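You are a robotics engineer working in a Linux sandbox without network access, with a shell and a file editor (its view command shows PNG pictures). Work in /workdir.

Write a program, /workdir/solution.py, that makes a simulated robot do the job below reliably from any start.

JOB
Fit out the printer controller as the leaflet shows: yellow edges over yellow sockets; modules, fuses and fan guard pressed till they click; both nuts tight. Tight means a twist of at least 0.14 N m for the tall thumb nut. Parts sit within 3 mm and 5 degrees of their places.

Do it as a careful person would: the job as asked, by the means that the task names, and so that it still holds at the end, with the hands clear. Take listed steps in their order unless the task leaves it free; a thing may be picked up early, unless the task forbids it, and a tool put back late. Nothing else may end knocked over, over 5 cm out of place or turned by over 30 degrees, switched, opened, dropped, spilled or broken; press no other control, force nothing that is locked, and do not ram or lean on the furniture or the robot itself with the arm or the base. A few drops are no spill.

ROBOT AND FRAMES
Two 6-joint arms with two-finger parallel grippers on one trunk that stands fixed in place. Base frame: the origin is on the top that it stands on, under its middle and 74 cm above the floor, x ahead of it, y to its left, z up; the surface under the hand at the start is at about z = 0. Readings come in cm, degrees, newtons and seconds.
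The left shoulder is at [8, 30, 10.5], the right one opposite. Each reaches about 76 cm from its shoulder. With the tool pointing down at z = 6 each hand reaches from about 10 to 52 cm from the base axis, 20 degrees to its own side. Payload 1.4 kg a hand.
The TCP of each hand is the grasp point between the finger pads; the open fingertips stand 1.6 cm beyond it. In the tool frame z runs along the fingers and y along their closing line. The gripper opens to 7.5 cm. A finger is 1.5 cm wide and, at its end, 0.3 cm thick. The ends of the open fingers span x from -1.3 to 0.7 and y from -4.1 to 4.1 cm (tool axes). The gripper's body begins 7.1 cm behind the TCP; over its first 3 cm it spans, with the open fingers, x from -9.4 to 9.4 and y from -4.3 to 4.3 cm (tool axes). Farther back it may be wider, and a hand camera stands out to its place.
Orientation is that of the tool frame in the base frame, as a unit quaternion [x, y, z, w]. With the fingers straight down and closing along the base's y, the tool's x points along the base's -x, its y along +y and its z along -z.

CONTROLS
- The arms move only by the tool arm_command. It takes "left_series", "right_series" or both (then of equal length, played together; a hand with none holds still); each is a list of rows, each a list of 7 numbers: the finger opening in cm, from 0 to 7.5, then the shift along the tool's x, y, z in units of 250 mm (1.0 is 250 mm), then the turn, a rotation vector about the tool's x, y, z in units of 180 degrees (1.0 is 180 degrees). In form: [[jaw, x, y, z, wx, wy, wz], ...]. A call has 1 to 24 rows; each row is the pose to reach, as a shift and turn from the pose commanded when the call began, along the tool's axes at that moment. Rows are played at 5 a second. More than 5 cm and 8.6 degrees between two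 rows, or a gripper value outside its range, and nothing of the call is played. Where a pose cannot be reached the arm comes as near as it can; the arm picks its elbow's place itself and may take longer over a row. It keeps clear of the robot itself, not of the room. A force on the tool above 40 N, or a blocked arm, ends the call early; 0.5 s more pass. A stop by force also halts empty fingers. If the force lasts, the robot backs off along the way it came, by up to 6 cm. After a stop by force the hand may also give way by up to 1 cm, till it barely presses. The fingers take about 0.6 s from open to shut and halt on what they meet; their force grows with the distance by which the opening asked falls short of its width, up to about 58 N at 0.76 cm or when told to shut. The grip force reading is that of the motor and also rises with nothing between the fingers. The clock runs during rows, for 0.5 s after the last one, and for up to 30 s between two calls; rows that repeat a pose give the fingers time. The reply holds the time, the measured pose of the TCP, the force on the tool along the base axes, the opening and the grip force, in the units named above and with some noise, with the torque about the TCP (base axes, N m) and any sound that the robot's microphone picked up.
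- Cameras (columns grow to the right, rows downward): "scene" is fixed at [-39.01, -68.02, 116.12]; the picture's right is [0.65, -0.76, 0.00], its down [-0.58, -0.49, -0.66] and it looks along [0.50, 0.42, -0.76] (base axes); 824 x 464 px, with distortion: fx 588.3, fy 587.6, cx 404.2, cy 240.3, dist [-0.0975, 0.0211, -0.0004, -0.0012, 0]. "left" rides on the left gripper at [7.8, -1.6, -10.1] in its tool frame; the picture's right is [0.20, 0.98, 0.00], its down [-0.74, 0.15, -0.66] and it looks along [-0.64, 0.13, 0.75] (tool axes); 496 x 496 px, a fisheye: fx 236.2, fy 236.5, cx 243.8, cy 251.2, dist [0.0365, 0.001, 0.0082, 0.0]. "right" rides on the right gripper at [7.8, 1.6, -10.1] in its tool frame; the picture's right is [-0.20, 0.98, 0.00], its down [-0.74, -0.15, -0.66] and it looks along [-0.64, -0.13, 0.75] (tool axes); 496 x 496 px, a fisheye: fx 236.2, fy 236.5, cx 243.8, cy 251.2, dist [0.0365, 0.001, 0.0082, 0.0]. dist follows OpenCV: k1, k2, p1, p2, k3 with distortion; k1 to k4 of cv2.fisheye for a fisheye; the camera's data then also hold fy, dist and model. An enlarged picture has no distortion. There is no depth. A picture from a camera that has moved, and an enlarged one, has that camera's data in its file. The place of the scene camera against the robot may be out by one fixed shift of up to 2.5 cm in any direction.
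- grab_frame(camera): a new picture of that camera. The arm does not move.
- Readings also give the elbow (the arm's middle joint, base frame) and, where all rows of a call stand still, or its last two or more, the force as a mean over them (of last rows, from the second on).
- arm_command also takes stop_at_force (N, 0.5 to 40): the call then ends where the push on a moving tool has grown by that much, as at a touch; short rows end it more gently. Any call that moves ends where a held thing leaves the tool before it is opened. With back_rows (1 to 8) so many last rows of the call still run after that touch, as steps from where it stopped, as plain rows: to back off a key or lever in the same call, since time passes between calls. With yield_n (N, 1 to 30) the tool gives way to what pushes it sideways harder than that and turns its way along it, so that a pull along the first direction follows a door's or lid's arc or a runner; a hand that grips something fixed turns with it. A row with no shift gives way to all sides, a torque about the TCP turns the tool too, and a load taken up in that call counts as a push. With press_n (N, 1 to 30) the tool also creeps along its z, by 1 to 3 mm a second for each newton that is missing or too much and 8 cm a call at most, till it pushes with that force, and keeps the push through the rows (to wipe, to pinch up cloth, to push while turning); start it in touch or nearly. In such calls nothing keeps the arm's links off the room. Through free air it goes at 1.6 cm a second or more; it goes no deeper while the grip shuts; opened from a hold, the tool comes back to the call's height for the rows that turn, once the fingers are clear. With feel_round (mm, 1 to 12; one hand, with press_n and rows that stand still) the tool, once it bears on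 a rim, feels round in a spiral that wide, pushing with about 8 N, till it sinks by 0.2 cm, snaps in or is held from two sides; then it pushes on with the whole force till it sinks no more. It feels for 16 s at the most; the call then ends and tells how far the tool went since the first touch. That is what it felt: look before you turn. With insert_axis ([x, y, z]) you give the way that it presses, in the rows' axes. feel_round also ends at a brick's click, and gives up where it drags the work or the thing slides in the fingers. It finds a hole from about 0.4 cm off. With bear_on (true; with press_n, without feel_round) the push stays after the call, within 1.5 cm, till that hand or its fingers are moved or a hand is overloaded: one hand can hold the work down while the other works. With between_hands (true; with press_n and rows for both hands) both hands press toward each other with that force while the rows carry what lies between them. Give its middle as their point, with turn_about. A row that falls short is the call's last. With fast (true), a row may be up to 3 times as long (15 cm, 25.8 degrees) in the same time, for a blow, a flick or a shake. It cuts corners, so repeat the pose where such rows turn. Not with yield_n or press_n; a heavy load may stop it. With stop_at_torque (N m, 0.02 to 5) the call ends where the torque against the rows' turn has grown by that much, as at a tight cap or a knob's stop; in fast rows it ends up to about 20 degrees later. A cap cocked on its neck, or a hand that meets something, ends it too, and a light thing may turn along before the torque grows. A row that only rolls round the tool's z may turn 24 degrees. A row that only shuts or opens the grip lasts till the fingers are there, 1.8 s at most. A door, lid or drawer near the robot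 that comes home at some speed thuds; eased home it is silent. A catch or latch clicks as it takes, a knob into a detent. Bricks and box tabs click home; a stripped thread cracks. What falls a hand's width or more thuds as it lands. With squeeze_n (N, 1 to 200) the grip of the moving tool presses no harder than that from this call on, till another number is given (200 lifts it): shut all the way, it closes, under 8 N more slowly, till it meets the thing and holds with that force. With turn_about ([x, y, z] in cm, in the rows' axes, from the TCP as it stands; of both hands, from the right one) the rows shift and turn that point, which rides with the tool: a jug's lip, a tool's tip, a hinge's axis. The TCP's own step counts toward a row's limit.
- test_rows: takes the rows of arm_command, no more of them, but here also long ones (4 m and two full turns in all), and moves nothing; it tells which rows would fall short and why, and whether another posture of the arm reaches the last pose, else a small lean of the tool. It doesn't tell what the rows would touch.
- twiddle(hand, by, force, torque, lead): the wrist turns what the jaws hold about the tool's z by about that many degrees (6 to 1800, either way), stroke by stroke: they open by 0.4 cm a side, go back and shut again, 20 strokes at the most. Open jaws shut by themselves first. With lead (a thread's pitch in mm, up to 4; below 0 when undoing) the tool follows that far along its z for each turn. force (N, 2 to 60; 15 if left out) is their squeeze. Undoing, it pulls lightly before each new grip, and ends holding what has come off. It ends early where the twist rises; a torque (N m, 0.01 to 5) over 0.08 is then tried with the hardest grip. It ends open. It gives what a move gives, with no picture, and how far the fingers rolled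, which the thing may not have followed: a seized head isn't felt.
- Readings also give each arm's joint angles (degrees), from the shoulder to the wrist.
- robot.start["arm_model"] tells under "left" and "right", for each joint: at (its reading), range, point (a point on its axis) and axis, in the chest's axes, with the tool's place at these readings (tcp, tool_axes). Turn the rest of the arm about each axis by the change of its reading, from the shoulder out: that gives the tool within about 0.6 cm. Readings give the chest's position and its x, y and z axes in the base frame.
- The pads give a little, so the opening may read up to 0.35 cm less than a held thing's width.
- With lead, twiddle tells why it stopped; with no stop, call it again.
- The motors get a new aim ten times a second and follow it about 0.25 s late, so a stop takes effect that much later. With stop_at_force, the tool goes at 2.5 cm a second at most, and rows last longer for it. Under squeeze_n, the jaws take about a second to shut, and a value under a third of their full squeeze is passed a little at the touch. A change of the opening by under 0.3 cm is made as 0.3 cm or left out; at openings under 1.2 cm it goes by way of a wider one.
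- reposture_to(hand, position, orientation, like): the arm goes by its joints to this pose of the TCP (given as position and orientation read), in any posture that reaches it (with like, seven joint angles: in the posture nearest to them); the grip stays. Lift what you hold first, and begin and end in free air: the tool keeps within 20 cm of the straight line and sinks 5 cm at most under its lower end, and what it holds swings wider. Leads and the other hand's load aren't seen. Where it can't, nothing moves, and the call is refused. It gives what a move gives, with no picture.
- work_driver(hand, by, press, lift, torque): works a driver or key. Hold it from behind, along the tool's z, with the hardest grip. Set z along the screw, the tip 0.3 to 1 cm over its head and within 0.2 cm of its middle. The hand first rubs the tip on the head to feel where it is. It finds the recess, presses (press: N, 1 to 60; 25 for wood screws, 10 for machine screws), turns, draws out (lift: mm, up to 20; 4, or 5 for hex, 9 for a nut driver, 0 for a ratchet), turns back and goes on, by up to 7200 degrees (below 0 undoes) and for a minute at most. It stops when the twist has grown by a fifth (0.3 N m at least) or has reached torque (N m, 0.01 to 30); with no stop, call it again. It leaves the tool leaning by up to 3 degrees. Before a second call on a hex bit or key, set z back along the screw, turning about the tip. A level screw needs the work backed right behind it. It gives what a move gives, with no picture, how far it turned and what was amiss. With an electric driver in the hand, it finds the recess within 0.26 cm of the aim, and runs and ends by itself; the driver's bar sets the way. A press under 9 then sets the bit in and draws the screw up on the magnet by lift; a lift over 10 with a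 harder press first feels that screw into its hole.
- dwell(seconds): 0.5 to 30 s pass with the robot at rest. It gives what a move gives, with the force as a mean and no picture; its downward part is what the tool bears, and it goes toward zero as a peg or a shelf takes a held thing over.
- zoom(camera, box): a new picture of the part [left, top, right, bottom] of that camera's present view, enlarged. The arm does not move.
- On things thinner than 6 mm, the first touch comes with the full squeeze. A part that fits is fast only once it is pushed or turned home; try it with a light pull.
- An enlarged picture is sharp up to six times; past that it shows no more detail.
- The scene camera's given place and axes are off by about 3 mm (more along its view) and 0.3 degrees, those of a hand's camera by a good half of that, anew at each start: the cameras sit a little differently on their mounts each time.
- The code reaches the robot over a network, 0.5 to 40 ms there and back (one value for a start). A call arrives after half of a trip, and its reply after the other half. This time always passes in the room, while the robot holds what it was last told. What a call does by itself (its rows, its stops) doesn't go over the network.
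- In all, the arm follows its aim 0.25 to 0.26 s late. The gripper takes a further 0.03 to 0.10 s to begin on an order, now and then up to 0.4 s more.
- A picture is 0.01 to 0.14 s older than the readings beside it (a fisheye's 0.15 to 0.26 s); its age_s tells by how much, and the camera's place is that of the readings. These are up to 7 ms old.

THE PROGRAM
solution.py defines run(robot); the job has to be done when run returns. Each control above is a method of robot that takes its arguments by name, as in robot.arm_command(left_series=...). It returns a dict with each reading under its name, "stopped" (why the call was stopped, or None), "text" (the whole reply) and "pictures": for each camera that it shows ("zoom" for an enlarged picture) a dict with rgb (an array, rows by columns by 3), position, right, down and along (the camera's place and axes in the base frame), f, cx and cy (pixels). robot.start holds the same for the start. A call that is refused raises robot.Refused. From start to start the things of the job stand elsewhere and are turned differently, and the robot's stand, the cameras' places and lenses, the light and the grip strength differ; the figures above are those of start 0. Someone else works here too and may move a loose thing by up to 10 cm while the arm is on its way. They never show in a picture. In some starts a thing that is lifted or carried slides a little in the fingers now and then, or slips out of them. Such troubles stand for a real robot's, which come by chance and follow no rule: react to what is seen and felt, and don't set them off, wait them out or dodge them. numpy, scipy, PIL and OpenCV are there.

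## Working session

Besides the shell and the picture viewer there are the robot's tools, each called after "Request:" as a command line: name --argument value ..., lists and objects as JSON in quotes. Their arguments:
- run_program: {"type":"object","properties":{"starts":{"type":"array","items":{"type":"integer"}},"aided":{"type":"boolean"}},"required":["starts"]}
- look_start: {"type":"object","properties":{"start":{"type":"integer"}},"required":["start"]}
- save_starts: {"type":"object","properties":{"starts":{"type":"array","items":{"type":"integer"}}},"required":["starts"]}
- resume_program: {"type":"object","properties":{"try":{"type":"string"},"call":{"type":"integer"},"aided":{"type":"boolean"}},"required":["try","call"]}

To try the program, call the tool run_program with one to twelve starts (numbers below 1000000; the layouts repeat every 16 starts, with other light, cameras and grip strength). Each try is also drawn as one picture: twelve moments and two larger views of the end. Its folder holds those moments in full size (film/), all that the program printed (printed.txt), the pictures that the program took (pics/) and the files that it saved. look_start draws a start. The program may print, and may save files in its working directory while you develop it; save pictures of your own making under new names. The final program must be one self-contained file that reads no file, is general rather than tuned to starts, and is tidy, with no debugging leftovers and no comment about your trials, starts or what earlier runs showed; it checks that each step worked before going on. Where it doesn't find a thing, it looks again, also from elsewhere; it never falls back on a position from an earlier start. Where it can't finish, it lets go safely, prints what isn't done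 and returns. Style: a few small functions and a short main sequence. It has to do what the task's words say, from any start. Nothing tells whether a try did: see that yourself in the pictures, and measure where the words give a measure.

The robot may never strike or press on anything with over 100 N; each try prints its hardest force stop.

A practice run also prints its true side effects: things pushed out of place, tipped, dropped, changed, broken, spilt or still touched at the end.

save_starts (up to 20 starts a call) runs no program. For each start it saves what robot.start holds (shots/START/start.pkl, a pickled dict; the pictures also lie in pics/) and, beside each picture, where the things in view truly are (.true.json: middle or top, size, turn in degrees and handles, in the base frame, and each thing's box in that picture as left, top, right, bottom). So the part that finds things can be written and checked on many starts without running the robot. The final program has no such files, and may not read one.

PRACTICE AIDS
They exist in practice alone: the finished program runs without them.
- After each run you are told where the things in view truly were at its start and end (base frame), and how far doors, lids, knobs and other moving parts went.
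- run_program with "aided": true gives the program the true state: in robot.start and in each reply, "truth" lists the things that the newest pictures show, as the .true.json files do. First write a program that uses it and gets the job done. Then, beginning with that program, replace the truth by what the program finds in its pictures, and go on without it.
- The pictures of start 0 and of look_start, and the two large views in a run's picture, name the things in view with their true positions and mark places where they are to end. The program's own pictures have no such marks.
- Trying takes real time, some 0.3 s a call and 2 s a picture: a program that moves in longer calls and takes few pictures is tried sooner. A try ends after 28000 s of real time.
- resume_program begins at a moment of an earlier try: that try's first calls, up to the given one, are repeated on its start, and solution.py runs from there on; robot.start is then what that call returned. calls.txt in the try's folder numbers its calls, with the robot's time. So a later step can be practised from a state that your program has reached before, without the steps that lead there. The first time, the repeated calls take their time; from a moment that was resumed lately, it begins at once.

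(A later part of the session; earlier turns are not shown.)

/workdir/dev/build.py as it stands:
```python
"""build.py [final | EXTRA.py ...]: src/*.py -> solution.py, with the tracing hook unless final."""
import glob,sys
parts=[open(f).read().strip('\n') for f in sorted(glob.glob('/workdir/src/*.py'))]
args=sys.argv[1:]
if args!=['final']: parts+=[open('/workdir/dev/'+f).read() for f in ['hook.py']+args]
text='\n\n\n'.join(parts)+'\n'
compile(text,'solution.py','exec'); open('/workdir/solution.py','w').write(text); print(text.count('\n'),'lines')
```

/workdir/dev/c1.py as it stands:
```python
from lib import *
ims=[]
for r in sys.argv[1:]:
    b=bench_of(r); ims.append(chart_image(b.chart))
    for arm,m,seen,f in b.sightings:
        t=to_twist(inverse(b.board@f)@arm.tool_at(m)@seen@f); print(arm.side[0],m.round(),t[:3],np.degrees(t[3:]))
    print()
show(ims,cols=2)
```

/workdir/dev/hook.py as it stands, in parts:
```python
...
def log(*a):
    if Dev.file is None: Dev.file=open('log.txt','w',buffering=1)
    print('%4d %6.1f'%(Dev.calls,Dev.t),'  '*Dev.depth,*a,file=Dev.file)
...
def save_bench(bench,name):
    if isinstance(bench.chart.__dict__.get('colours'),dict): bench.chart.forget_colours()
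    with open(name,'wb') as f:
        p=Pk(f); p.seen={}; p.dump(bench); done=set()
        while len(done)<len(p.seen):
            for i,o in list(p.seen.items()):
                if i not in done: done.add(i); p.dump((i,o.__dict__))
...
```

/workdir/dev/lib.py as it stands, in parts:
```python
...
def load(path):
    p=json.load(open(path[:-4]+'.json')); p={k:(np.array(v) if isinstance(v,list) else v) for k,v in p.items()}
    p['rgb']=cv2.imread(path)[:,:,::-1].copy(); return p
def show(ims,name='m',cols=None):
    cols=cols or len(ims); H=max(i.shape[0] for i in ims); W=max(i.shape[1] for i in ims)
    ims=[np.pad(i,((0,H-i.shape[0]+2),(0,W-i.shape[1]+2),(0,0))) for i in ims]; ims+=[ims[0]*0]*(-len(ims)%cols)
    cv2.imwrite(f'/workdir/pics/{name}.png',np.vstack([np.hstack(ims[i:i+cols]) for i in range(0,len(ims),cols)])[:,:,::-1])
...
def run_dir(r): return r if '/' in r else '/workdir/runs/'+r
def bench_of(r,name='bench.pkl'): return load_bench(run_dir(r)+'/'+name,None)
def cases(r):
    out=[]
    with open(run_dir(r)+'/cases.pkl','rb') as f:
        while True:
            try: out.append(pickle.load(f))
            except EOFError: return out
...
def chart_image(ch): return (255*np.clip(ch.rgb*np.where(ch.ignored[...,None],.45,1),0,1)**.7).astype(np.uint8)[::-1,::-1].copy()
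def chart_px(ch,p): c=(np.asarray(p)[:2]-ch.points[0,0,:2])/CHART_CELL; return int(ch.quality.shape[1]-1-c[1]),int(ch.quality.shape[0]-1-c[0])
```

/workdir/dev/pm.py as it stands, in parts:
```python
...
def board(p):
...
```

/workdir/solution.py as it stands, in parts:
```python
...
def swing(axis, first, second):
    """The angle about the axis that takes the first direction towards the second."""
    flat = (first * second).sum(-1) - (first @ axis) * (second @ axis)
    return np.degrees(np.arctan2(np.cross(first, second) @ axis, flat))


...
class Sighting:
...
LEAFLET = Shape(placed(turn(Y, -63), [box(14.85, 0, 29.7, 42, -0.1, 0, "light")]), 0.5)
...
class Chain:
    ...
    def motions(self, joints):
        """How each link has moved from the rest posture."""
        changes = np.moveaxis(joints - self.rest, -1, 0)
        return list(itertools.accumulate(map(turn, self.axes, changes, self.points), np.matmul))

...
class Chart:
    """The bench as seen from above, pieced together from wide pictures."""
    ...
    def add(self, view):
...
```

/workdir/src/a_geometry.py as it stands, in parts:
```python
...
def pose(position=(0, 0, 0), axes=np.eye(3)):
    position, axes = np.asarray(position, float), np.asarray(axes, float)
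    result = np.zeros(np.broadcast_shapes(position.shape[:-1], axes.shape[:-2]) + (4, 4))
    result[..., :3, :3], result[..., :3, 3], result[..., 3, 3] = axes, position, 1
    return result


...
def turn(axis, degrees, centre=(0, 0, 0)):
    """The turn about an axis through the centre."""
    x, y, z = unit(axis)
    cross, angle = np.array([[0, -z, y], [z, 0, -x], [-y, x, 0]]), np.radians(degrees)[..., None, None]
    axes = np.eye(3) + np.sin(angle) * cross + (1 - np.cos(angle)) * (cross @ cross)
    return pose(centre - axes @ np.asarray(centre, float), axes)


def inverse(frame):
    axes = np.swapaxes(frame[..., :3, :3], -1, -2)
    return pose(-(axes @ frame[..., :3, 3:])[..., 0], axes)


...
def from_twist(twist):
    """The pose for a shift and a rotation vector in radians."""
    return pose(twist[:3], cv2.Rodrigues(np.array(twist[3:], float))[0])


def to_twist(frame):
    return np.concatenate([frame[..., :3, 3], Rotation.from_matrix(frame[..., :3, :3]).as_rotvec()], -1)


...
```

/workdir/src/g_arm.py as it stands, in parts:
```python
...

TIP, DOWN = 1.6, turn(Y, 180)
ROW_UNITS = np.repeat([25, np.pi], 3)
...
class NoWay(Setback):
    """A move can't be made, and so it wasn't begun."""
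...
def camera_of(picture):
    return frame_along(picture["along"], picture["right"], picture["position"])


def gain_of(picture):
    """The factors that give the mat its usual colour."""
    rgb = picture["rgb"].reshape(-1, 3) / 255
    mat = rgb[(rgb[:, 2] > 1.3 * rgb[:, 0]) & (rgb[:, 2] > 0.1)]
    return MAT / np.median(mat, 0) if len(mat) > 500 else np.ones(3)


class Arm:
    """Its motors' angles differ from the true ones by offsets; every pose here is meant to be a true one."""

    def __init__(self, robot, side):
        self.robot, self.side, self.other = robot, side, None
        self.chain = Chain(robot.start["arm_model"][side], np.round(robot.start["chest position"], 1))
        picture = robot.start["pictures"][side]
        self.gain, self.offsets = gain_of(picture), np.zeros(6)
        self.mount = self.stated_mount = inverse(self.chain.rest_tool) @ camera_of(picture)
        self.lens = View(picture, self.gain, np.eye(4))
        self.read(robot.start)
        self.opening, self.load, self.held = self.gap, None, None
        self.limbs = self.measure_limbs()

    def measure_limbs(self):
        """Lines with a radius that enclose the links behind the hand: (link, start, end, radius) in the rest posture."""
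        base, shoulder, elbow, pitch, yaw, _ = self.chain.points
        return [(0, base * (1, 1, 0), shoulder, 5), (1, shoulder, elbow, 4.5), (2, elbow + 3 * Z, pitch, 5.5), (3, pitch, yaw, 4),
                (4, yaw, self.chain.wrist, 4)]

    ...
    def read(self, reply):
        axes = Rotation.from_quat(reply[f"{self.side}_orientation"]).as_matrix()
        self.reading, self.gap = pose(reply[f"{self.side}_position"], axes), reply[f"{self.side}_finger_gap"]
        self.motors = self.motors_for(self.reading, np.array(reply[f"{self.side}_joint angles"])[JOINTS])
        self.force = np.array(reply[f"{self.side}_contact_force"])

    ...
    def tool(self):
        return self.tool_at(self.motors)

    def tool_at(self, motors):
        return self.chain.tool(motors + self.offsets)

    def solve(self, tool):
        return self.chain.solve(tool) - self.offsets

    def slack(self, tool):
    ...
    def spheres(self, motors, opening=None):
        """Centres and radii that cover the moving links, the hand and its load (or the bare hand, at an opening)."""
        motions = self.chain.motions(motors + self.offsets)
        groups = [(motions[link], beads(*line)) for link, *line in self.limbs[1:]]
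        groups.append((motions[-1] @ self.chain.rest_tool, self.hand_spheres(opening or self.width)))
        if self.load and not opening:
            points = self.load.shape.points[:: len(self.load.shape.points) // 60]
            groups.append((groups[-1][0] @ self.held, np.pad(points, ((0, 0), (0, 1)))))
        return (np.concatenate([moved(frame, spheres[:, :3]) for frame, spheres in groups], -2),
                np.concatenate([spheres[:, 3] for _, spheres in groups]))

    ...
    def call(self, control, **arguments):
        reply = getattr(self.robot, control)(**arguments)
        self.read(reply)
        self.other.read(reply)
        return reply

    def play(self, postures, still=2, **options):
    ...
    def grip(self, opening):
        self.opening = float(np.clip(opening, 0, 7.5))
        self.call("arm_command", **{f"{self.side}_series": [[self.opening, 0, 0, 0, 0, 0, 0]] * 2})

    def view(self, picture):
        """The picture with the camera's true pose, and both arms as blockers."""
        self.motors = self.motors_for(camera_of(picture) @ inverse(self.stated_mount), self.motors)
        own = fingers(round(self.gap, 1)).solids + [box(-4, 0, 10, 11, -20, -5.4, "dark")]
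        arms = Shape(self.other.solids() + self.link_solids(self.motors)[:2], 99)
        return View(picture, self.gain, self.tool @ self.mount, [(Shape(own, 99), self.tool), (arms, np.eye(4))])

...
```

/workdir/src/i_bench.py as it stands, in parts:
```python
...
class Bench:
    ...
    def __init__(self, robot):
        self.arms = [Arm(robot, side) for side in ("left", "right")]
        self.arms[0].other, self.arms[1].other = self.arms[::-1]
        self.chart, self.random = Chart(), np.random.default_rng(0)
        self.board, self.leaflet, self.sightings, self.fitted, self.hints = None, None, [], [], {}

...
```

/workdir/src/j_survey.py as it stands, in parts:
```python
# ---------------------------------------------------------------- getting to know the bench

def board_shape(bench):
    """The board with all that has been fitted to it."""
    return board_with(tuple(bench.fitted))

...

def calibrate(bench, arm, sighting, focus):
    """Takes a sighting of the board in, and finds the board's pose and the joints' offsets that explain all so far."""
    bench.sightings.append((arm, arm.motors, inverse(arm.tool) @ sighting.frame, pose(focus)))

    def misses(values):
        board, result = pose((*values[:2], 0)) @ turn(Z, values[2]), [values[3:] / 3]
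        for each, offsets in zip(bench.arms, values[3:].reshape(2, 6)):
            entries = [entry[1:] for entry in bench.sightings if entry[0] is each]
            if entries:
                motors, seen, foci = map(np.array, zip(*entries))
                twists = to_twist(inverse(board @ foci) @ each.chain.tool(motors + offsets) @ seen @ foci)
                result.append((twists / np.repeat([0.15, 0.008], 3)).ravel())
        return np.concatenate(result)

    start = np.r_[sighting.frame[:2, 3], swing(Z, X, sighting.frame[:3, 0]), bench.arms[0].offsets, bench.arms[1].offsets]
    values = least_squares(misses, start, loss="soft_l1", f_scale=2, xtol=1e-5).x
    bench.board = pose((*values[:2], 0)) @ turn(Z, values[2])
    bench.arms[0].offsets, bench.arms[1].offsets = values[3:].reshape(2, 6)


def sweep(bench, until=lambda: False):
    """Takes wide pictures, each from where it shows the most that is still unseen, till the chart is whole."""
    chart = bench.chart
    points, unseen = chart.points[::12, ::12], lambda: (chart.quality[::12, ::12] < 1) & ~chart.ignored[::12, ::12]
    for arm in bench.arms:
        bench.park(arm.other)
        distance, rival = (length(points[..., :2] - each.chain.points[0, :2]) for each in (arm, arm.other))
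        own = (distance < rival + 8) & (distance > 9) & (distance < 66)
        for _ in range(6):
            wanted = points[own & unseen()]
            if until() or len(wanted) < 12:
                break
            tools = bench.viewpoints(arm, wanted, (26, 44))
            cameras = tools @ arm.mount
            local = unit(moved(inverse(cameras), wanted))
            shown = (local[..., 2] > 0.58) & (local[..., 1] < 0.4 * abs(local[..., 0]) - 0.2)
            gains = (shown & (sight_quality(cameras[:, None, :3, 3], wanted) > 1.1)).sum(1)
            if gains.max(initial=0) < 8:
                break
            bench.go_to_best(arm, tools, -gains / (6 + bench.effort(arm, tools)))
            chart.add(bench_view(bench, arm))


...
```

```bash
cd /workdir; for s in 4 5 6 7 8 9 10 13 14 15; do tail -1 runs/012_start$s/log.txt | sed 's/z([^)]*)//g' | cut -c12-; grep -h "~ fit leaflet" runs/012_start$s/log.txt | sed 's/.*share//' | tr '\n' ' '; grep -h "~ track board" runs/012_start$s/log.txt | sed 's/.*share//; s/n [0-9]*>//' | tr -d '\n'; echo; done
cat > dev/c3.py <<'EOF'
from lib import *
ims=[]
for r in ['012_start4','012_start14','012_start15','011_start2','012_start9','012_start6']:
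    b=bench_of(r); im=chart_image(b.chart); x,y=chart_px(b.chart,b.board[:3,3]); ims.append(cv2.resize(im[max(0,y-70):y+70,x-110:x+80],None,fx=2,fy=2,interpolation=cv2.INTER_CUBIC))
show(ims,cols=3)
EOF
cd dev; python c3.py
```

```text
  board [34.67 1.22 0.00  x(1.00 0.04 0.00)] leaflet [53.70 5.50 0.00  x(1.00 -0.03 0.00)] [-2.43  0.34  0.21  1.57  0.79 -0.93] [ 1.86  0.3  -0.35 -3.57 -0.71 -2.66]
 0.93 n 271>  0.51  0.55  0.55  0.54  0.55  0.57  0.55  0.42 
  board [34.85 -10.35 0.00  x(1.00 -0.01 0.00)] leaflet [51.57 -7.72 0.00  x(1.00 -0.07 0.00)] [-0.8   0.32 -0.2  -1.27 -1.65  1.18] [-1.38 -0.15  0.15 -1.05 -1.33 -0.42]
 0.94 n 288>  0.56  0.59  0.50  0.57  0.42  0.50  0.49  0.50 
  board [34.32 20.15 0.00  x(1.00 0.01 0.00)] leaflet [53.86 29.11 0.00  x(0.99 0.11 0.00)] [-0.47 -0.31  0.26 -0.42  0.49  1.64] [-1.01  0.91 -0.31  1.29 -1.36  0.03]
 0.93 n 259>  0.39  0.55  0.47  0.53  0.54  0.49  0.52  0.46  0.52 
  board [36.74 8.46 0.00  x(1.00 -0.04 0.00)] leaflet [51.38 7.27 0.00  x(1.00 -0.05 0.00)] [ 1.54 -0.85  0.3  -8.1  -0.5   3.11] [-3.53  0.59 -0.75 -0.23 -0.48 -1.65]
 0.96 n 288>  0.15  0.58  0.49  0.56  0.55  0.53  0.50  0.56  0.57 
  board [34.86 9.93 0.00  x(1.00 0.00 0.00)] leaflet [53.14 10.67 0.00  x(1.00 0.05 0.00)] [-1.31  0.47 -0.47 -0.43 -1.35  1.08] [-0.05  0.67 -0.54 -0.97  1.31 -1.01]
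 0.93 n 288>  0.50  0.41  0.54  0.58  0.48  0.60  0.58  0.46 
  board [33.68 0.12 0.00  x(1.00 0.00 0.00)] leaflet [55.20 4.76 0.00  x(1.00 0.06 0.00)] [ 0.09  0.48  0.06  1.7   2.06 -1.36] [-0.47  0.55 -0.37  1.54 -0.    0.56]
 0.93 n 279>  0.51  0.58  0.41  0.57  0.48  0.54  0.50  0.33  0.54 
  board [32.29 10.03 0.00  x(1.00 -0.01 0.00)] leaflet [50.27 2.19 0.00  x(1.00 0.01 0.00)] [0.11 0.02 1.04 3.18 0.84 0.12] [-1.45  0.07  0.68  4.58 -1.6  -0.49]
 0.46 n 341>  0.95 n 348>  0.60  0.61  0.58  0.60  0.46  0.53  0.53  0.54 
  board [33.92 -10.33 0.00  x(1.00 -0.00 0.00)] leaflet [53.78 -13.14 0.00  x(1.00 0.04 0.00)] [-0.47  0.16  0.59  0.33 -0.73  1.46] [-1.51  0.06  0.74  0.78 -1.43 -2.12]
 0.93 n 280>  0.54  0.53  0.55  0.51  0.54  0.61  0.62  0.58 
  board [32.79 -20.42 0.00  x(1.00 -0.02 0.00)] leaflet [51.88 -12.62 0.00  x(1.00 -0.08 0.00)] [ 0.83  0.3   0.02  1.16 -0.08 -2.  ] [-1.07 -0.05  0.7   3.02  0.29  1.47]
 0.94 n 288>  0.58  0.52  0.57  0.52  0.57  0.60  0.58  0.57 
  board [29.02 -10.52 0.00  x(1.00 -0.01 0.00)] leaflet [48.27 -20.58 0.00  x(1.00 -0.03 0.00)] [ 1.45  0.57 -0.58 -0.99  1.96  0.72] [-1.59  0.29  0.37  0.71  0.14 -2.18]
 0.89 n 260>  0.58  0.58  0.55  0.55  0.56  0.60  0.61  0.55 
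```

View /workdir/pics/m.png

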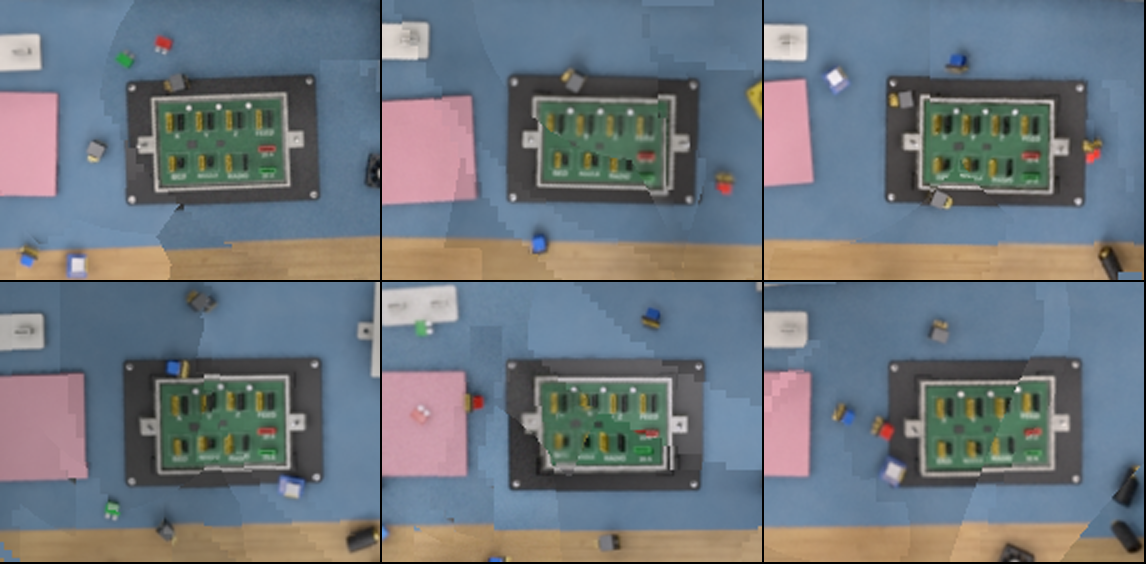

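```bash
cd /workdir/dev; python c1.py 012_start7 012_start10; python - <<'EOF'
from lib import *
import pickle
d=pickle.load(open('cal_008_start0.pkl','rb')); print(type(d),len(d), type(d[0]) if isinstance(d,list) else d.keys()); print([type(x) for x in d[0]] if isinstance(d,list) else '')
EOF
sed -n 1,60p t7.py
```

```text
l [-13. -19. 110.  82.  64.  80.] [-0.23 -0.07 -0.03] [-0.2  -0.22  0.6 ]
l [39. 14. 88. 73. 99. 29.] [ 0.14  0.19 -0.03] [-0.18  0.08  0.11]
l [ 41.  15.  83.  79.  92. -60.] [-0.02  0.01  0.  ] [-0.08  0.17 -0.33]
l [  70.  -16.  132.   56.  122. -108.] [ 0.09 -0.28 -0.01] [-0.15 -0.03  0.24]
r [32.  3. 99. 48. 65.  6.] [ 0.06  0.07 -0.02] [ 0.08 -0.27 -0.1 ]
r [ 38.  16.  79.  65.  60. -78.] [-0.18  0.18 -0.02] [ 0.15 -0.38  0.21]
r [ 71.  31.  55.  77. 108. -21.] [ 0.1  -0.07  0.05] [-0.3  -0.13 -0.42]
r [53. 32. 51. 83. 96. 69.] [-0.01 -0.05 -0.04] [ 0.05  0.29 -0.27]

l [11. 20. 78. 78. 73.  4.] [-0.03  0.03 -0.02] [-0.17  0.2   0.1 ]
l [ 12. -18. 124.  49.  73.  66.] [-0.04 -0.   -0.04] [ 0.03 -0.    0.03]
l [ 64.  -0.  87.  82. 116.  74.] [ 0.26 -0.02  0.06] [-0.28  0.2   0.18]
l [ 79.  23.  88.  79. 128. -12.] [-0.13 -0.01  0.02] [-0.01  0.6  -0.32]
r [ 17.   3. 112.  44.  42.  18.] [-0.04  0.08  0.03] [ 0.41 -0.13  0.12]
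r [ 15.  -0. 126.  31.  40. 107.] [-0.09 -0.19  0.11] [ 0.13  0.05 -0.2 ]
r [33. 26. 62. 79. 64. 99.] [-0.09 -0.04 -0.11] [-0.31  0.16  0.24]
r [ 71. -12. 108.  49. 110. 109.] [ 0.29  0.14 -0.  ] [ 0.06 -0.08 -0.16]

<class 'list'> 64 <class 'dict'>
[<class 'str'>, <class 'str'>, <class 'str'>, <class 'str'>, <class 'str'>, <class 'str'>, <class 'str'>, <class 'str'>]
from t6 import *
def adj(T):
    R=T[:3,:3]; p=T[:3,3]; S=np.array([[0,-p[2],p[1]],[p[2],0,-p[0]],[-p[1],p[0],0]]); return np.block([[R,S@R],[np.zeros((3,3)),R]])
def lin(D,feats,links=0,verbose=1,fixB=None):
    nf=len(feats); n=6*nf+6+36*links; x=np.zeros(3+2*n); x[:3]=[28.5,-1,0] if fixB is None else fixB
    W=np.array([1/.03]*3+[1/.002]*3)
    pr=np.r_[[1/.15]*3,[1/.003]*3,np.full(6*nf,1/.04),np.tile([1/.1]*3+[1/.01]*3,6*links)]; pr=np.r_[np.full(3,1e-3 if fixB is None else 1e4),pr,pr]; x0=x.copy()
    for it in range(5):
        A=[];b=[]; B=pose([x[0],x[1],0])@turn(Z,x[2])
        for d in D:
            o=3+(n if d['h']=='right' else 0); y=x[o:o+n]; F=[f(d) for f in feats]; K=d['K']
            dq=sum(F[i]*y[6+6*i:12+6*i] for i in range(nf)); q=d['q']+dq; T=np.eye(4); cols=[]; lc=[]
            for j in range(6):
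                if links:
                    Fj=T@pose(K.pt[j]); lc.append(adj(Fj)); T=Fj@from_twist(y[6+6*nf+6*j:12+6*nf+6*j])@pose(-K.pt[j])
                cols.append(adj(T@pose(K.pt[j]))@np.r_[0,0,0,K.ax[j]]); T=T@pose(K.pt[j])@turn(K.ax[j],np.degrees(q[j]-K.q0[j]))@pose(-K.pt[j])
            C=T@pose(K.p0,K.R0)@inverse(d['T'])@d['cam']@from_twist(y[:6]); cols=np.array(cols).T
            e=to_twist(inverse(C@d['M'])@B); Jw=np.zeros((6,len(x))); Jw[:,o:o+n]=np.hstack([adj(C)]+[cols*f for f in F]+lc)
            J=adj(inverse(B))@Jw; J[:,:3]=-np.array([[1,0,0,0,0,0],[0,1,0,0,0,0],[0,0,0,0,0,.01745]]).T
            d['dq']=np.degrees(dq+np.linalg.solve(adj(inverse(B))@cols,e)); d['fit']=np.degrees(dq)
            w=W/np.sqrt(1+np.mean((e*W)**2)/9) if it>1 else W; A.append(J*w[:,None]); b.append(e*w)
            d['e']=e
        A=np.vstack(A); b=np.concatenate(b); x=x+np.linalg.solve(A.T@A+np.diag(pr**2),A.T@b+pr**2*(x0-x))
    E=np.array([d['e'] for d in D]); print(nf,links,'B',x[:3],'mm/deg',np.median(abs(E),0)*1.48*[10,10,10,57,57,57])
    if verbose:
        for o in (3,3+n): print(' mount',x[o:o+3],np.degrees(x[o+3:o+6]),*np.degrees(x[o+6:o+6+6*nf]).reshape(-1,6))
    return x
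one=lambda d:np.ones(6); G=lambda d:d['g']; Q=lambda d:d['q']-d['K'].q0; S=lambda d:np.sin(d['q']); Cc=lambda d:np.cos(d['q']); L=lambda d:np.sign(d['qc']-d['q']); SG=lambda d:np.tanh(d['g']/.05)
if __name__=='__main__':
  for run in ('008_start0','008_start16','008_start32'):
    D=data(run); print(run)
    lin(D,[one]); lin(D,[one],1,0); lin(D,[one,G,Q],0,0); lin(D,[one,G,SG,L]); lin(D,[one,G,SG,L,S,Cc],1,0)
  lin(D,[one,G,SG,L],0,0)
  im=np.full((720,1500,3),255,np.uint8)
  for r,f in enumerate((G,Q,lambda d:d['qc']-d['q'])):
    for j in range(6):
        v=np.array([f(d)[j] for d in D]); cv2.rectangle(im,(j*250,r*240),(j*250+248,r*240+238),(0,0,0)); cv2.line(im,(j*250+125,r*240),(j*250+125,r*240+238),(200,200,200))
        for d,a in zip(D,v):
            m=np.median([e['dq'][j] for e in D if e['h']==d['h']])
            cv2.circle(im,(int(j*250+125+115*a/(abs(v).max()+1e-9)),int(r*240+120-np.clip((d['dq'][j]-m)*60,-115,115))),3,(255,0,0) if d['h']=='left' else (0,0,255),-1)
  show([im])
```

```bash
cd /workdir/dev; cat > c4.py <<'EOF'
from lib import *
TRUE={0:(29,0),1:(34,-20),2:(34,0),3:(34,0),4:(34,0),5:(34,-10),6:(34,20),7:(34,10),8:(34,10),9:(34,0),10:(34,10),13:(34,-10),14:(34,-20),15:(29,-10)}
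B={s:bench_of(('011' if s<4 else '012')+'_start%d'%s) for s in TRUE}
def cal(b,play,meas,prior,mount):
    W=[]
    for arm,m,seen,f in b.sightings:
        J=to_twist(inverse(arm.chain.tool(m)@seen@f)@arm.chain.tool(m+np.diag(play))@seen@f)
        W.append(np.linalg.inv(np.linalg.cholesky(J.T@J+np.diag(np.repeat(meas,3)**2))))
    def misses(v):
        board=pose((*v[:2],0))@turn(Z,v[2]); r=[(v[3:15].reshape(2,6)/prior).ravel(),v[15:]]
        for (arm,m,seen,f),w in zip(b.sightings,W):
            k=b.arms.index(arm); M=arm.mount@from_twist(v[15+6*k:21+6*k]*np.repeat(mount,3))@inverse(arm.mount)
            r.append(w@to_twist(inverse(board@f)@arm.chain.tool(m+v[3+6*k:9+6*k])@M@seen@f))
        return np.concatenate(r)
    r=least_squares(misses,np.r_[b.board[:2,3],np.zeros(25)],loss='soft_l1',f_scale=2); return r.x,np.sqrt(np.mean(r.fun[24:]**2))
for play,meas,prior,mount in [([1e-3]*6,(.15,.008),3,(0,0)),([.15,.15,.15,.35,.35,.35],(.04,.002),3,(0,0)),([.15,.15,.15,.35,.35,.35],(.04,.002),np.array([1.5,.6,.6,2.5,1.5,2.5]),(0,0)),
      ([.15,.15,.15,.35,.35,.35],(.04,.002),np.array([1.5,.6,.6,2.5,1.5,2.5]),(.1,.004)),([.08,.08,.08,.35,.35,.35],(.02,.001),np.array([1.5,.6,.6,2.5,1.5,2.5]),(.1,.004))]:
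    R=[cal(B[s],play,meas,prior,mount) for s in TRUE]; E=np.array([r[0][:3]-(*TRUE[s],0) for r,s in zip(R,TRUE)])
    print(np.sqrt((E**2).mean(0)),E.mean(0),abs(E).max(0),'chi',np.mean([r[1] for r in R]).round(2),'off',np.array([r[0][3:15] for r in R]).reshape(-1,6).std(0),np.array([r[0][3:15] for r in R]).reshape(-1,6).mean(0))
print(E.T)
EOF
python c4.py
```

```text
[1.09 0.61 1.15] [ 0.15 -0.13 -0.29] [2.74 1.54 2.53] chi 0.63 off [1.32 0.38 0.54 2.42 1.23 1.87] [-0.51  0.29  0.06  0.25  0.   -0.36]
[1.05 0.6  1.09] [ 0.16 -0.09 -0.23] [2.56 1.67 2.46] chi 0.81 off [1.25 0.45 0.54 2.36 1.2  1.88] [-0.3   0.33 -0.07  0.36  0.2  -0.15]
[1.03 0.6  1.08] [ 0.13 -0.11 -0.25] [2.54 1.73 2.56] chi 0.81 off [1.25 0.36 0.42 2.36 1.19 1.88] [-0.26  0.25  0.02  0.34  0.21 -0.11]
[1.03 0.6  1.13] [ 0.15 -0.11 -0.27] [2.54 1.7  2.72] chi 0.67 off [1.24 0.34 0.39 2.42 1.18 1.83] [-0.31  0.27  0.03  0.26  0.22 -0.13]
[1.04 0.58 1.13] [ 0.17 -0.11 -0.27] [2.53 1.57 2.55] chi 1.07 off [1.23 0.43 0.59 2.47 1.19 1.82] [-0.35  0.35 -0.05  0.28  0.24 -0.16]
[[-0.32 -0.42 -0.34  1.42  0.53  0.93  0.14  2.53  1.03 -0.24 -1.61 -0.28 -1.21  0.19]
 [-0.25 -0.49  0.48  0.2   1.09 -0.2   0.03 -1.57 -0.19  0.32  0.   -0.12 -0.46 -0.34]
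 [-1.55 -0.75  0.9   0.52  2.13 -0.54 -0.03 -2.55  0.21  0.52 -0.54 -0.12 -1.21 -0.73]]
```

```bash
cd /workdir/dev; cat > c5.py <<'EOF'
from lib import *
TRUE={0:(29,0),1:(34,-20),2:(34,0),3:(34,0),4:(34,0),5:(34,-10),6:(34,20),7:(34,10),8:(34,10),9:(34,0),10:(34,10),13:(34,-10),14:(34,-20),15:(29,-10)}
B={s:bench_of(('011' if s<4 else '012')+'_start%d'%s) for s in TRUE}
rows=[]
for s,b in B.items():
  for arm in b.arms:
    S=[e for e in b.sightings if e[0] is arm]; board=pose((*TRUE[s],0)); W=[]
    for _,m,seen,f in S:
        J=to_twist(inverse(arm.chain.tool(m)@seen@f)@arm.chain.tool(m+np.diag([.1,.1,.1,.35,.35,.35]))@seen@f)
        W.append(np.linalg.inv(np.linalg.cholesky(J.T@J+np.diag(np.repeat((.04,.002),3)**2))))
    def misses(v):
        return np.concatenate([v[:6]/(3,.6,.6,4,4,4),v[6:]/3]+[w@to_twist(inverse(board@f)@pose(v[6:])@arm.chain.tool(m+v[:6])@seen@f) for (_,m,seen,f),w in zip(S,W)])
    r=least_squares(misses,np.zeros(9)); v=r.x
    d=arm.chain.tool(arm.chain.rest+v[:6])[:3,3]-arm.chain.rest_tool[:3,3]
    print(s,arm.side[0],v[:6],'shift',v[6:],'home disp',d,'chi %.2f'%np.sqrt(np.mean(r.fun[9:]**2))); rows.append(np.r_[v,d])
R=np.array(rows); print(R.std(0)); print(np.linalg.lstsq(R[:,:6],R[:,6:9],rcond=None)[0])
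EOF
python c5.py
```

```text
0 l [ 0.54  0.62  0.12 -0.65  3.29 -4.2 ] shift [-0.51 -0.38  0.29] home disp [ 0.26  0.95 -0.41] chi 0.59
0 r [-0.7   0.73 -0.04  4.36  0.74  2.25] shift [ 1.28 -0.14 -0.39] home disp [-1.76 -0.44  0.02] chi 0.74
1 l [-0.54  0.47  0.16 -0.1  -1.01 -1.98] shift [-0.31  0.07  0.24] home disp [ 0.01  0.18 -0.33] chi 0.67
1 r [ 0.06 -0.12  0.1   1.38  0.14 -3.33] shift [ 0.53  0.15 -0.18] home disp [-0.61 -0.27  0.14] chi 0.66
2 l [-0.16  0.95 -0.18  2.91 -0.33 -2.68] shift [ 0.86 -0.01 -0.05] home disp [-1.12  0.2  -0.21] chi 0.57
2 r [-0.51  0.6   0.16  0.41 -0.61  0.87] shift [-0.01 -0.21  0.2 ] home disp [-0.2  -0.06 -0.35] chi 0.99
3 l [ 0.37  0.35 -0.35 -2.1   1.91  0.12] shift [-1.13 -0.01  0.07] home disp [ 1.03  0.31 -0.21] chi 0.58
3 r [-0.47  0.69 -0.45 -2.58  0.9   3.54] shift [-1.6  -0.01  0.3 ] home disp [ 1.3  -0.27 -0.39] chi 0.86
4 l [ 0.19  0.34 -0.12  1.75  1.06 -0.51] shift [ 0.47 -0.03 -0.13] home disp [-0.67  0.24 -0.  ] chi 0.78
4 r [-0.05  0.03  0.22 -3.93 -0.49 -2.28] shift [-1.7  -0.09  0.23] home disp [ 1.58 -0.06 -0.33] chi 0.90
5 l [-0.82  0.41 -0.46 -1.07 -1.17  1.57] shift [-1.06  0.15  0.08] home disp [ 0.65  0.03 -0.12] chi 1.31
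5 r [-0.54  0.45  0.19 -1.59 -1.14 -0.03] shift [-0.83 -0.15  0.19] home disp [ 0.62  0.   -0.43] chi 1.01
6 l [-0.   -0.29 -0.12  0.    0.44  1.78] shift [-0.15  0.09 -0.1 ] home disp [ 0.03 -0.01  0.2 ] chi 0.40
6 r [-0.55  1.06 -0.06  0.95 -0.99  0.71] shift [-0.11 -0.35  0.24] home disp [-0.33  0.02 -0.48] chi 0.78
7 l [ 0.38 -0.53 -0.07 -7.84 -0.09  4.32] shift [-3.31  0.72  0.02] home disp [ 3.33 -0.62 -0.03] chi 0.67
7 r [-0.16  0.49 -0.11 -0.87 -0.28 -0.91] shift [-0.52 -0.24  0.25] home disp [ 0.43 -0.08 -0.3 ] chi 0.69
8 l [-0.55  0.81 -0.49 -0.77 -0.9   1.56] shift [-0.92  0.36  0.05] home disp [ 0.55 -0.05 -0.33] chi 1.17
8 r [-0.04  1.14  0.06 -1.9   1.62 -0.89] shift [-1.1   0.07  0.59] home disp [ 0.82 -0.56 -0.8 ] chi 0.96
9 l [ 0.29  0.38 -0.44  2.37  2.13 -1.39] shift [ 0.49 -0.17 -0.23] home disp [-0.81  0.56  0.15] chi 0.84
9 r [-0.62  0.88  0.02  0.75  0.31  0.64] shift [-0.06 -0.04  0.29] home disp [-0.28 -0.41 -0.44] chi 0.75
10 l [-0.23  0.3   0.1   3.88  1.02  0.36] shift [ 1.43 -0.19 -0.32] home disp [-1.65  0.4   0.15] chi 0.94
10 r [-0.71 -0.12 -0.49  5.81 -1.47 -0.23] shift [ 2.11 -0.28 -0.53] home disp [-2.24  0.01  0.78] chi 0.77
13 l [-0.45  0.31 -0.02  1.01 -0.74  1.49] shift [ 0.18  0.3  -0.02] home disp [-0.4  -0.06 -0.08] chi 0.62
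13 r [-0.77  0.33  0.2   1.18 -1.2  -1.49] shift [ 0.25  0.   -0.08] home disp [-0.55 -0.21 -0.16] chi 1.29
14 l [-0.04  0.32  0.21  0.93  0.12 -1.59] shift [ 0.33 -0.02  0.13] home disp [-0.46  0.18 -0.18] chi 0.78
14 r [0.26 0.01 0.33 3.33 0.37 1.51] shift [ 1.36 -0.17 -0.17] home disp [-1.51  0.15  0.17] chi 0.74
15 l [ 0.57  0.23 -0.32 -0.86  2.01  0.73] shift [-0.54  0.01 -0.05] home disp [ 0.49  0.18 -0.07] chi 0.63
15 r [-0.11  0.56 -0.21  0.89  0.62 -1.47] shift [ 0.1   0.11 -0.16] home disp [-0.27 -0.36 -0.17] chi 1.14
[0.41 0.39 0.24 2.67 1.18 1.95 1.09 0.22 0.24 1.12 0.33 0.29]
[[ 0.32  0.06  0.05]
 [-0.27 -0.04  0.29]
 [ 0.42 -0.16  0.28]
 [ 0.42 -0.04 -0.07]
 [-0.07 -0.05 -0.02]
 [-0.    0.02 -0.01]]
```

```bash
cd /workdir
python - <<'EOF'
p='src/g_arm.py'; s=open(p).read()
s=s.replace("self.gain, self.offsets = gain_of(picture), np.zeros(6)","self.gain, self.offsets, self.shift = gain_of(picture), np.zeros(6), np.zeros(3)")
s=s.replace("Its motors' angles differ from the true ones by offsets; every pose here is meant to be a true one.","Its joints are off their readings by offsets, and its base by a shift; every pose here is meant to be a true one.")
s=s.replace('''    def tool_at(self, motors):
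        return self.chain.tool(motors + self.offsets)

    def solve(self, tool):
        return self.chain.solve(tool) - self.offsets
''','''    def motions(self, motors):
        return [pose(self.shift) @ motion for motion in self.chain.motions(motors + self.offsets)]

    def tool_at(self, motors):
        return self.motions(motors)[-1] @ self.chain.rest_tool

    def solve(self, tool):
        return self.chain.solve(pose(-self.shift) @ tool) - self.offsets
''')
s=s.replace("        motions = self.chain.motions(motors + self.offsets)\n","        motions = self.motions(motors)\n")
s=s.replace("self.opening, self.load, self.held = self.gap, None, None","self.opening, self.load, self.held = WIDEST, None, None")
s=s.replace("TIP, DOWN = 1.6, turn(Y, 180)","TIP, WIDEST, DOWN = 1.6, 7.5, turn(Y, 180)").replace("np.clip(opening, 0, 7.5)","np.clip(opening, 0, WIDEST)")
s=s.replace('''        reply = getattr(self.robot, control)(**arguments)
''','''        try:
            reply = getattr(self.robot, control)(**arguments)
        except self.robot.Refused as refusal:
            raise NoWay(str(refusal)) from None
''')
open(p,'w').write(s)
p='src/j_survey.py'; s=open(p).read()
old=s[s.index("def calibrate("):s.index("def sweep(")]
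new='''def calibrate(bench, arm, sighting, focus):
    """Takes a sighting of the board in, and finds the board's pose and the arms' errors that explain all so far."""
    seen = inverse(arm.tool) @ sighting.frame @ pose(focus)
    play = to_twist(inverse(arm.tool @ seen) @ arm.tool_at(arm.motors + np.diag(JOINT_PLAY)) @ seen)
    noise = np.linalg.cholesky(play.T @ play + np.diag(np.repeat([0.05, 0.003], 3) ** 2))
    arm.sightings.append((arm.motors, seen, pose(focus), np.linalg.inv(noise)))

    def misses(values):
        bench.board, result = pose((*values[:2], 0)) @ turn(Z, values[2]), []
        for each, errors in zip(bench.arms, values[3:].reshape(2, 9)):
            each.offsets, each.shift = errors[:6], errors[6:]
            result += [each.offsets / OFFSET_SPREAD, (each.tool_at(each.chain.rest) - each.chain.rest_tool)[:3, 3] / 0.22]
            if each.sightings:
                motors, sights, foci, weights = map(np.array, zip(*each.sightings))
                result += list((weights @ to_twist(inverse(bench.board @ foci) @ each.tool_at(motors) @ sights)[..., None])[..., 0])
        return np.concatenate(result)

    board = sighting.frame if bench.board is None else bench.board
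    start = np.r_[board[:2, 3], swing(Z, X, board[:3, 0]), np.ravel([(*each.offsets, *each.shift) for each in bench.arms])]
    misses(least_squares(misses, start + 1e-3, loss="soft_l1", f_scale=2, xtol=1e-4).x)


'''
s=s.replace(old,new).replace('''# ---------------------------------------------------------------- getting to know the bench
''','''# ---------------------------------------------------------------- getting to know the bench

JOINT_PLAY, OFFSET_SPREAD = (0.1, 0.1, 0.1, 0.35, 0.35, 0.35), (0.45, 0.55, 0.3, 3, 1.5, 2.5)  # degrees

''')
open(p,'w').write(s)
p='src/g_arm.py'; s=open(p).read()
s=s.replace("        self.limbs = self.measure_limbs()","        self.limbs, self.sightings = self.measure_limbs(), []")
open(p,'w').write(s)
p='src/i_bench.py'; s=open(p).read()
s=s.replace("self.board, self.leaflet, self.sightings, self.fitted, self.hints = None, None, [], [], {}","self.board, self.leaflet, self.fitted, self.hints = None, None, [], []")
open(p,'w').write(s)
EOF
cd dev; cat > c6.py <<'EOF'
from lib import *
TRUE={0:(29,0),1:(34,-20),2:(34,0),3:(34,0),4:(34,0),5:(34,-10),6:(34,20),7:(34,10),8:(34,10),9:(34,0),10:(34,10),13:(34,-10),14:(34,-20),15:(29,-10)}
os.makedirs('/workdir/dev/benches',exist_ok=True)
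for s in TRUE:
    r=('011' if s<4 else '012')+'_start%d'%s; b=bench_of(r); old=b.sightings; b.board=None; b.hints=[]
    for a in b.arms: a.sightings=[]; a.offsets=np.zeros(6); a.shift=np.zeros(3); a.limbs=a.measure_limbs()
    t=time.time()
    for a,m,seen,f in old: a.motors=m; calibrate(b,a,Sighting(a.tool@seen),f[:3,3])
    print(s,b.board[:2,3]-TRUE[s],swing(Z,X,b.board[:3,0]).round(2),'%.1fs'%(time.time()-t),end=' | '); del b.sightings
    b.chart=Chart(); files=sorted(glob.glob(run_dir(r)+'/pics/*.png')); last=max(i for i,f in enumerate(files) if 'zoom' in f)
    park=lambda a:a.solve(pose((27,1.33*a.chain.points[0,1],22))@turn(Z,25*np.sign(a.chain.points[0,1]))@turn(Y,140))
    for f in files[last+1:]:
        a=b.arms['right' in f.split('/')[-1]]; p=load(f); a.other.motors=park(a.other); a.motors=a.chain.solve(camera_of(p)@inverse(a.stated_mount))
        v=a.view(p); v.blockers.append((LEAFLET,b.leaflet)); b.chart.add(v)
    for a in b.arms: a.motors=park(a)
    save_bench(b,'/workdir/dev/benches/%d.pkl'%s)
EOF
python c6.py
```

```text
0 [ 0.33 -0.1 ] 0.42 0.9s | 1 [ 0.09 -0.04] -0.31 0.9s | 2 [0.2  0.02] 0.04 0.9s | 3 [ 0.18 -0.04] 0.3 1.0s | 4 [ 0.18 -0.03] 0.03 0.9s | 5 [ 0.27 -0.01] -0.12 0.8s | 6 [0.17 0.05] 0.32 0.8s | 7 [0.03 0.06] 0.19 0.9s | 8 [0.33 0.1 ] -0.19 0.7s | 9 [ 0.3 -0. ] 0.23 0.9s | 10 [0.1  0.04] -0.03 0.9s | 13 [ 0.25 -0.03] 0.14 0.9s | 14 [ 0.13 -0.06] -0.14 0.8s | 15 [0.17 0.  ] 0.26 0.6s | 
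```

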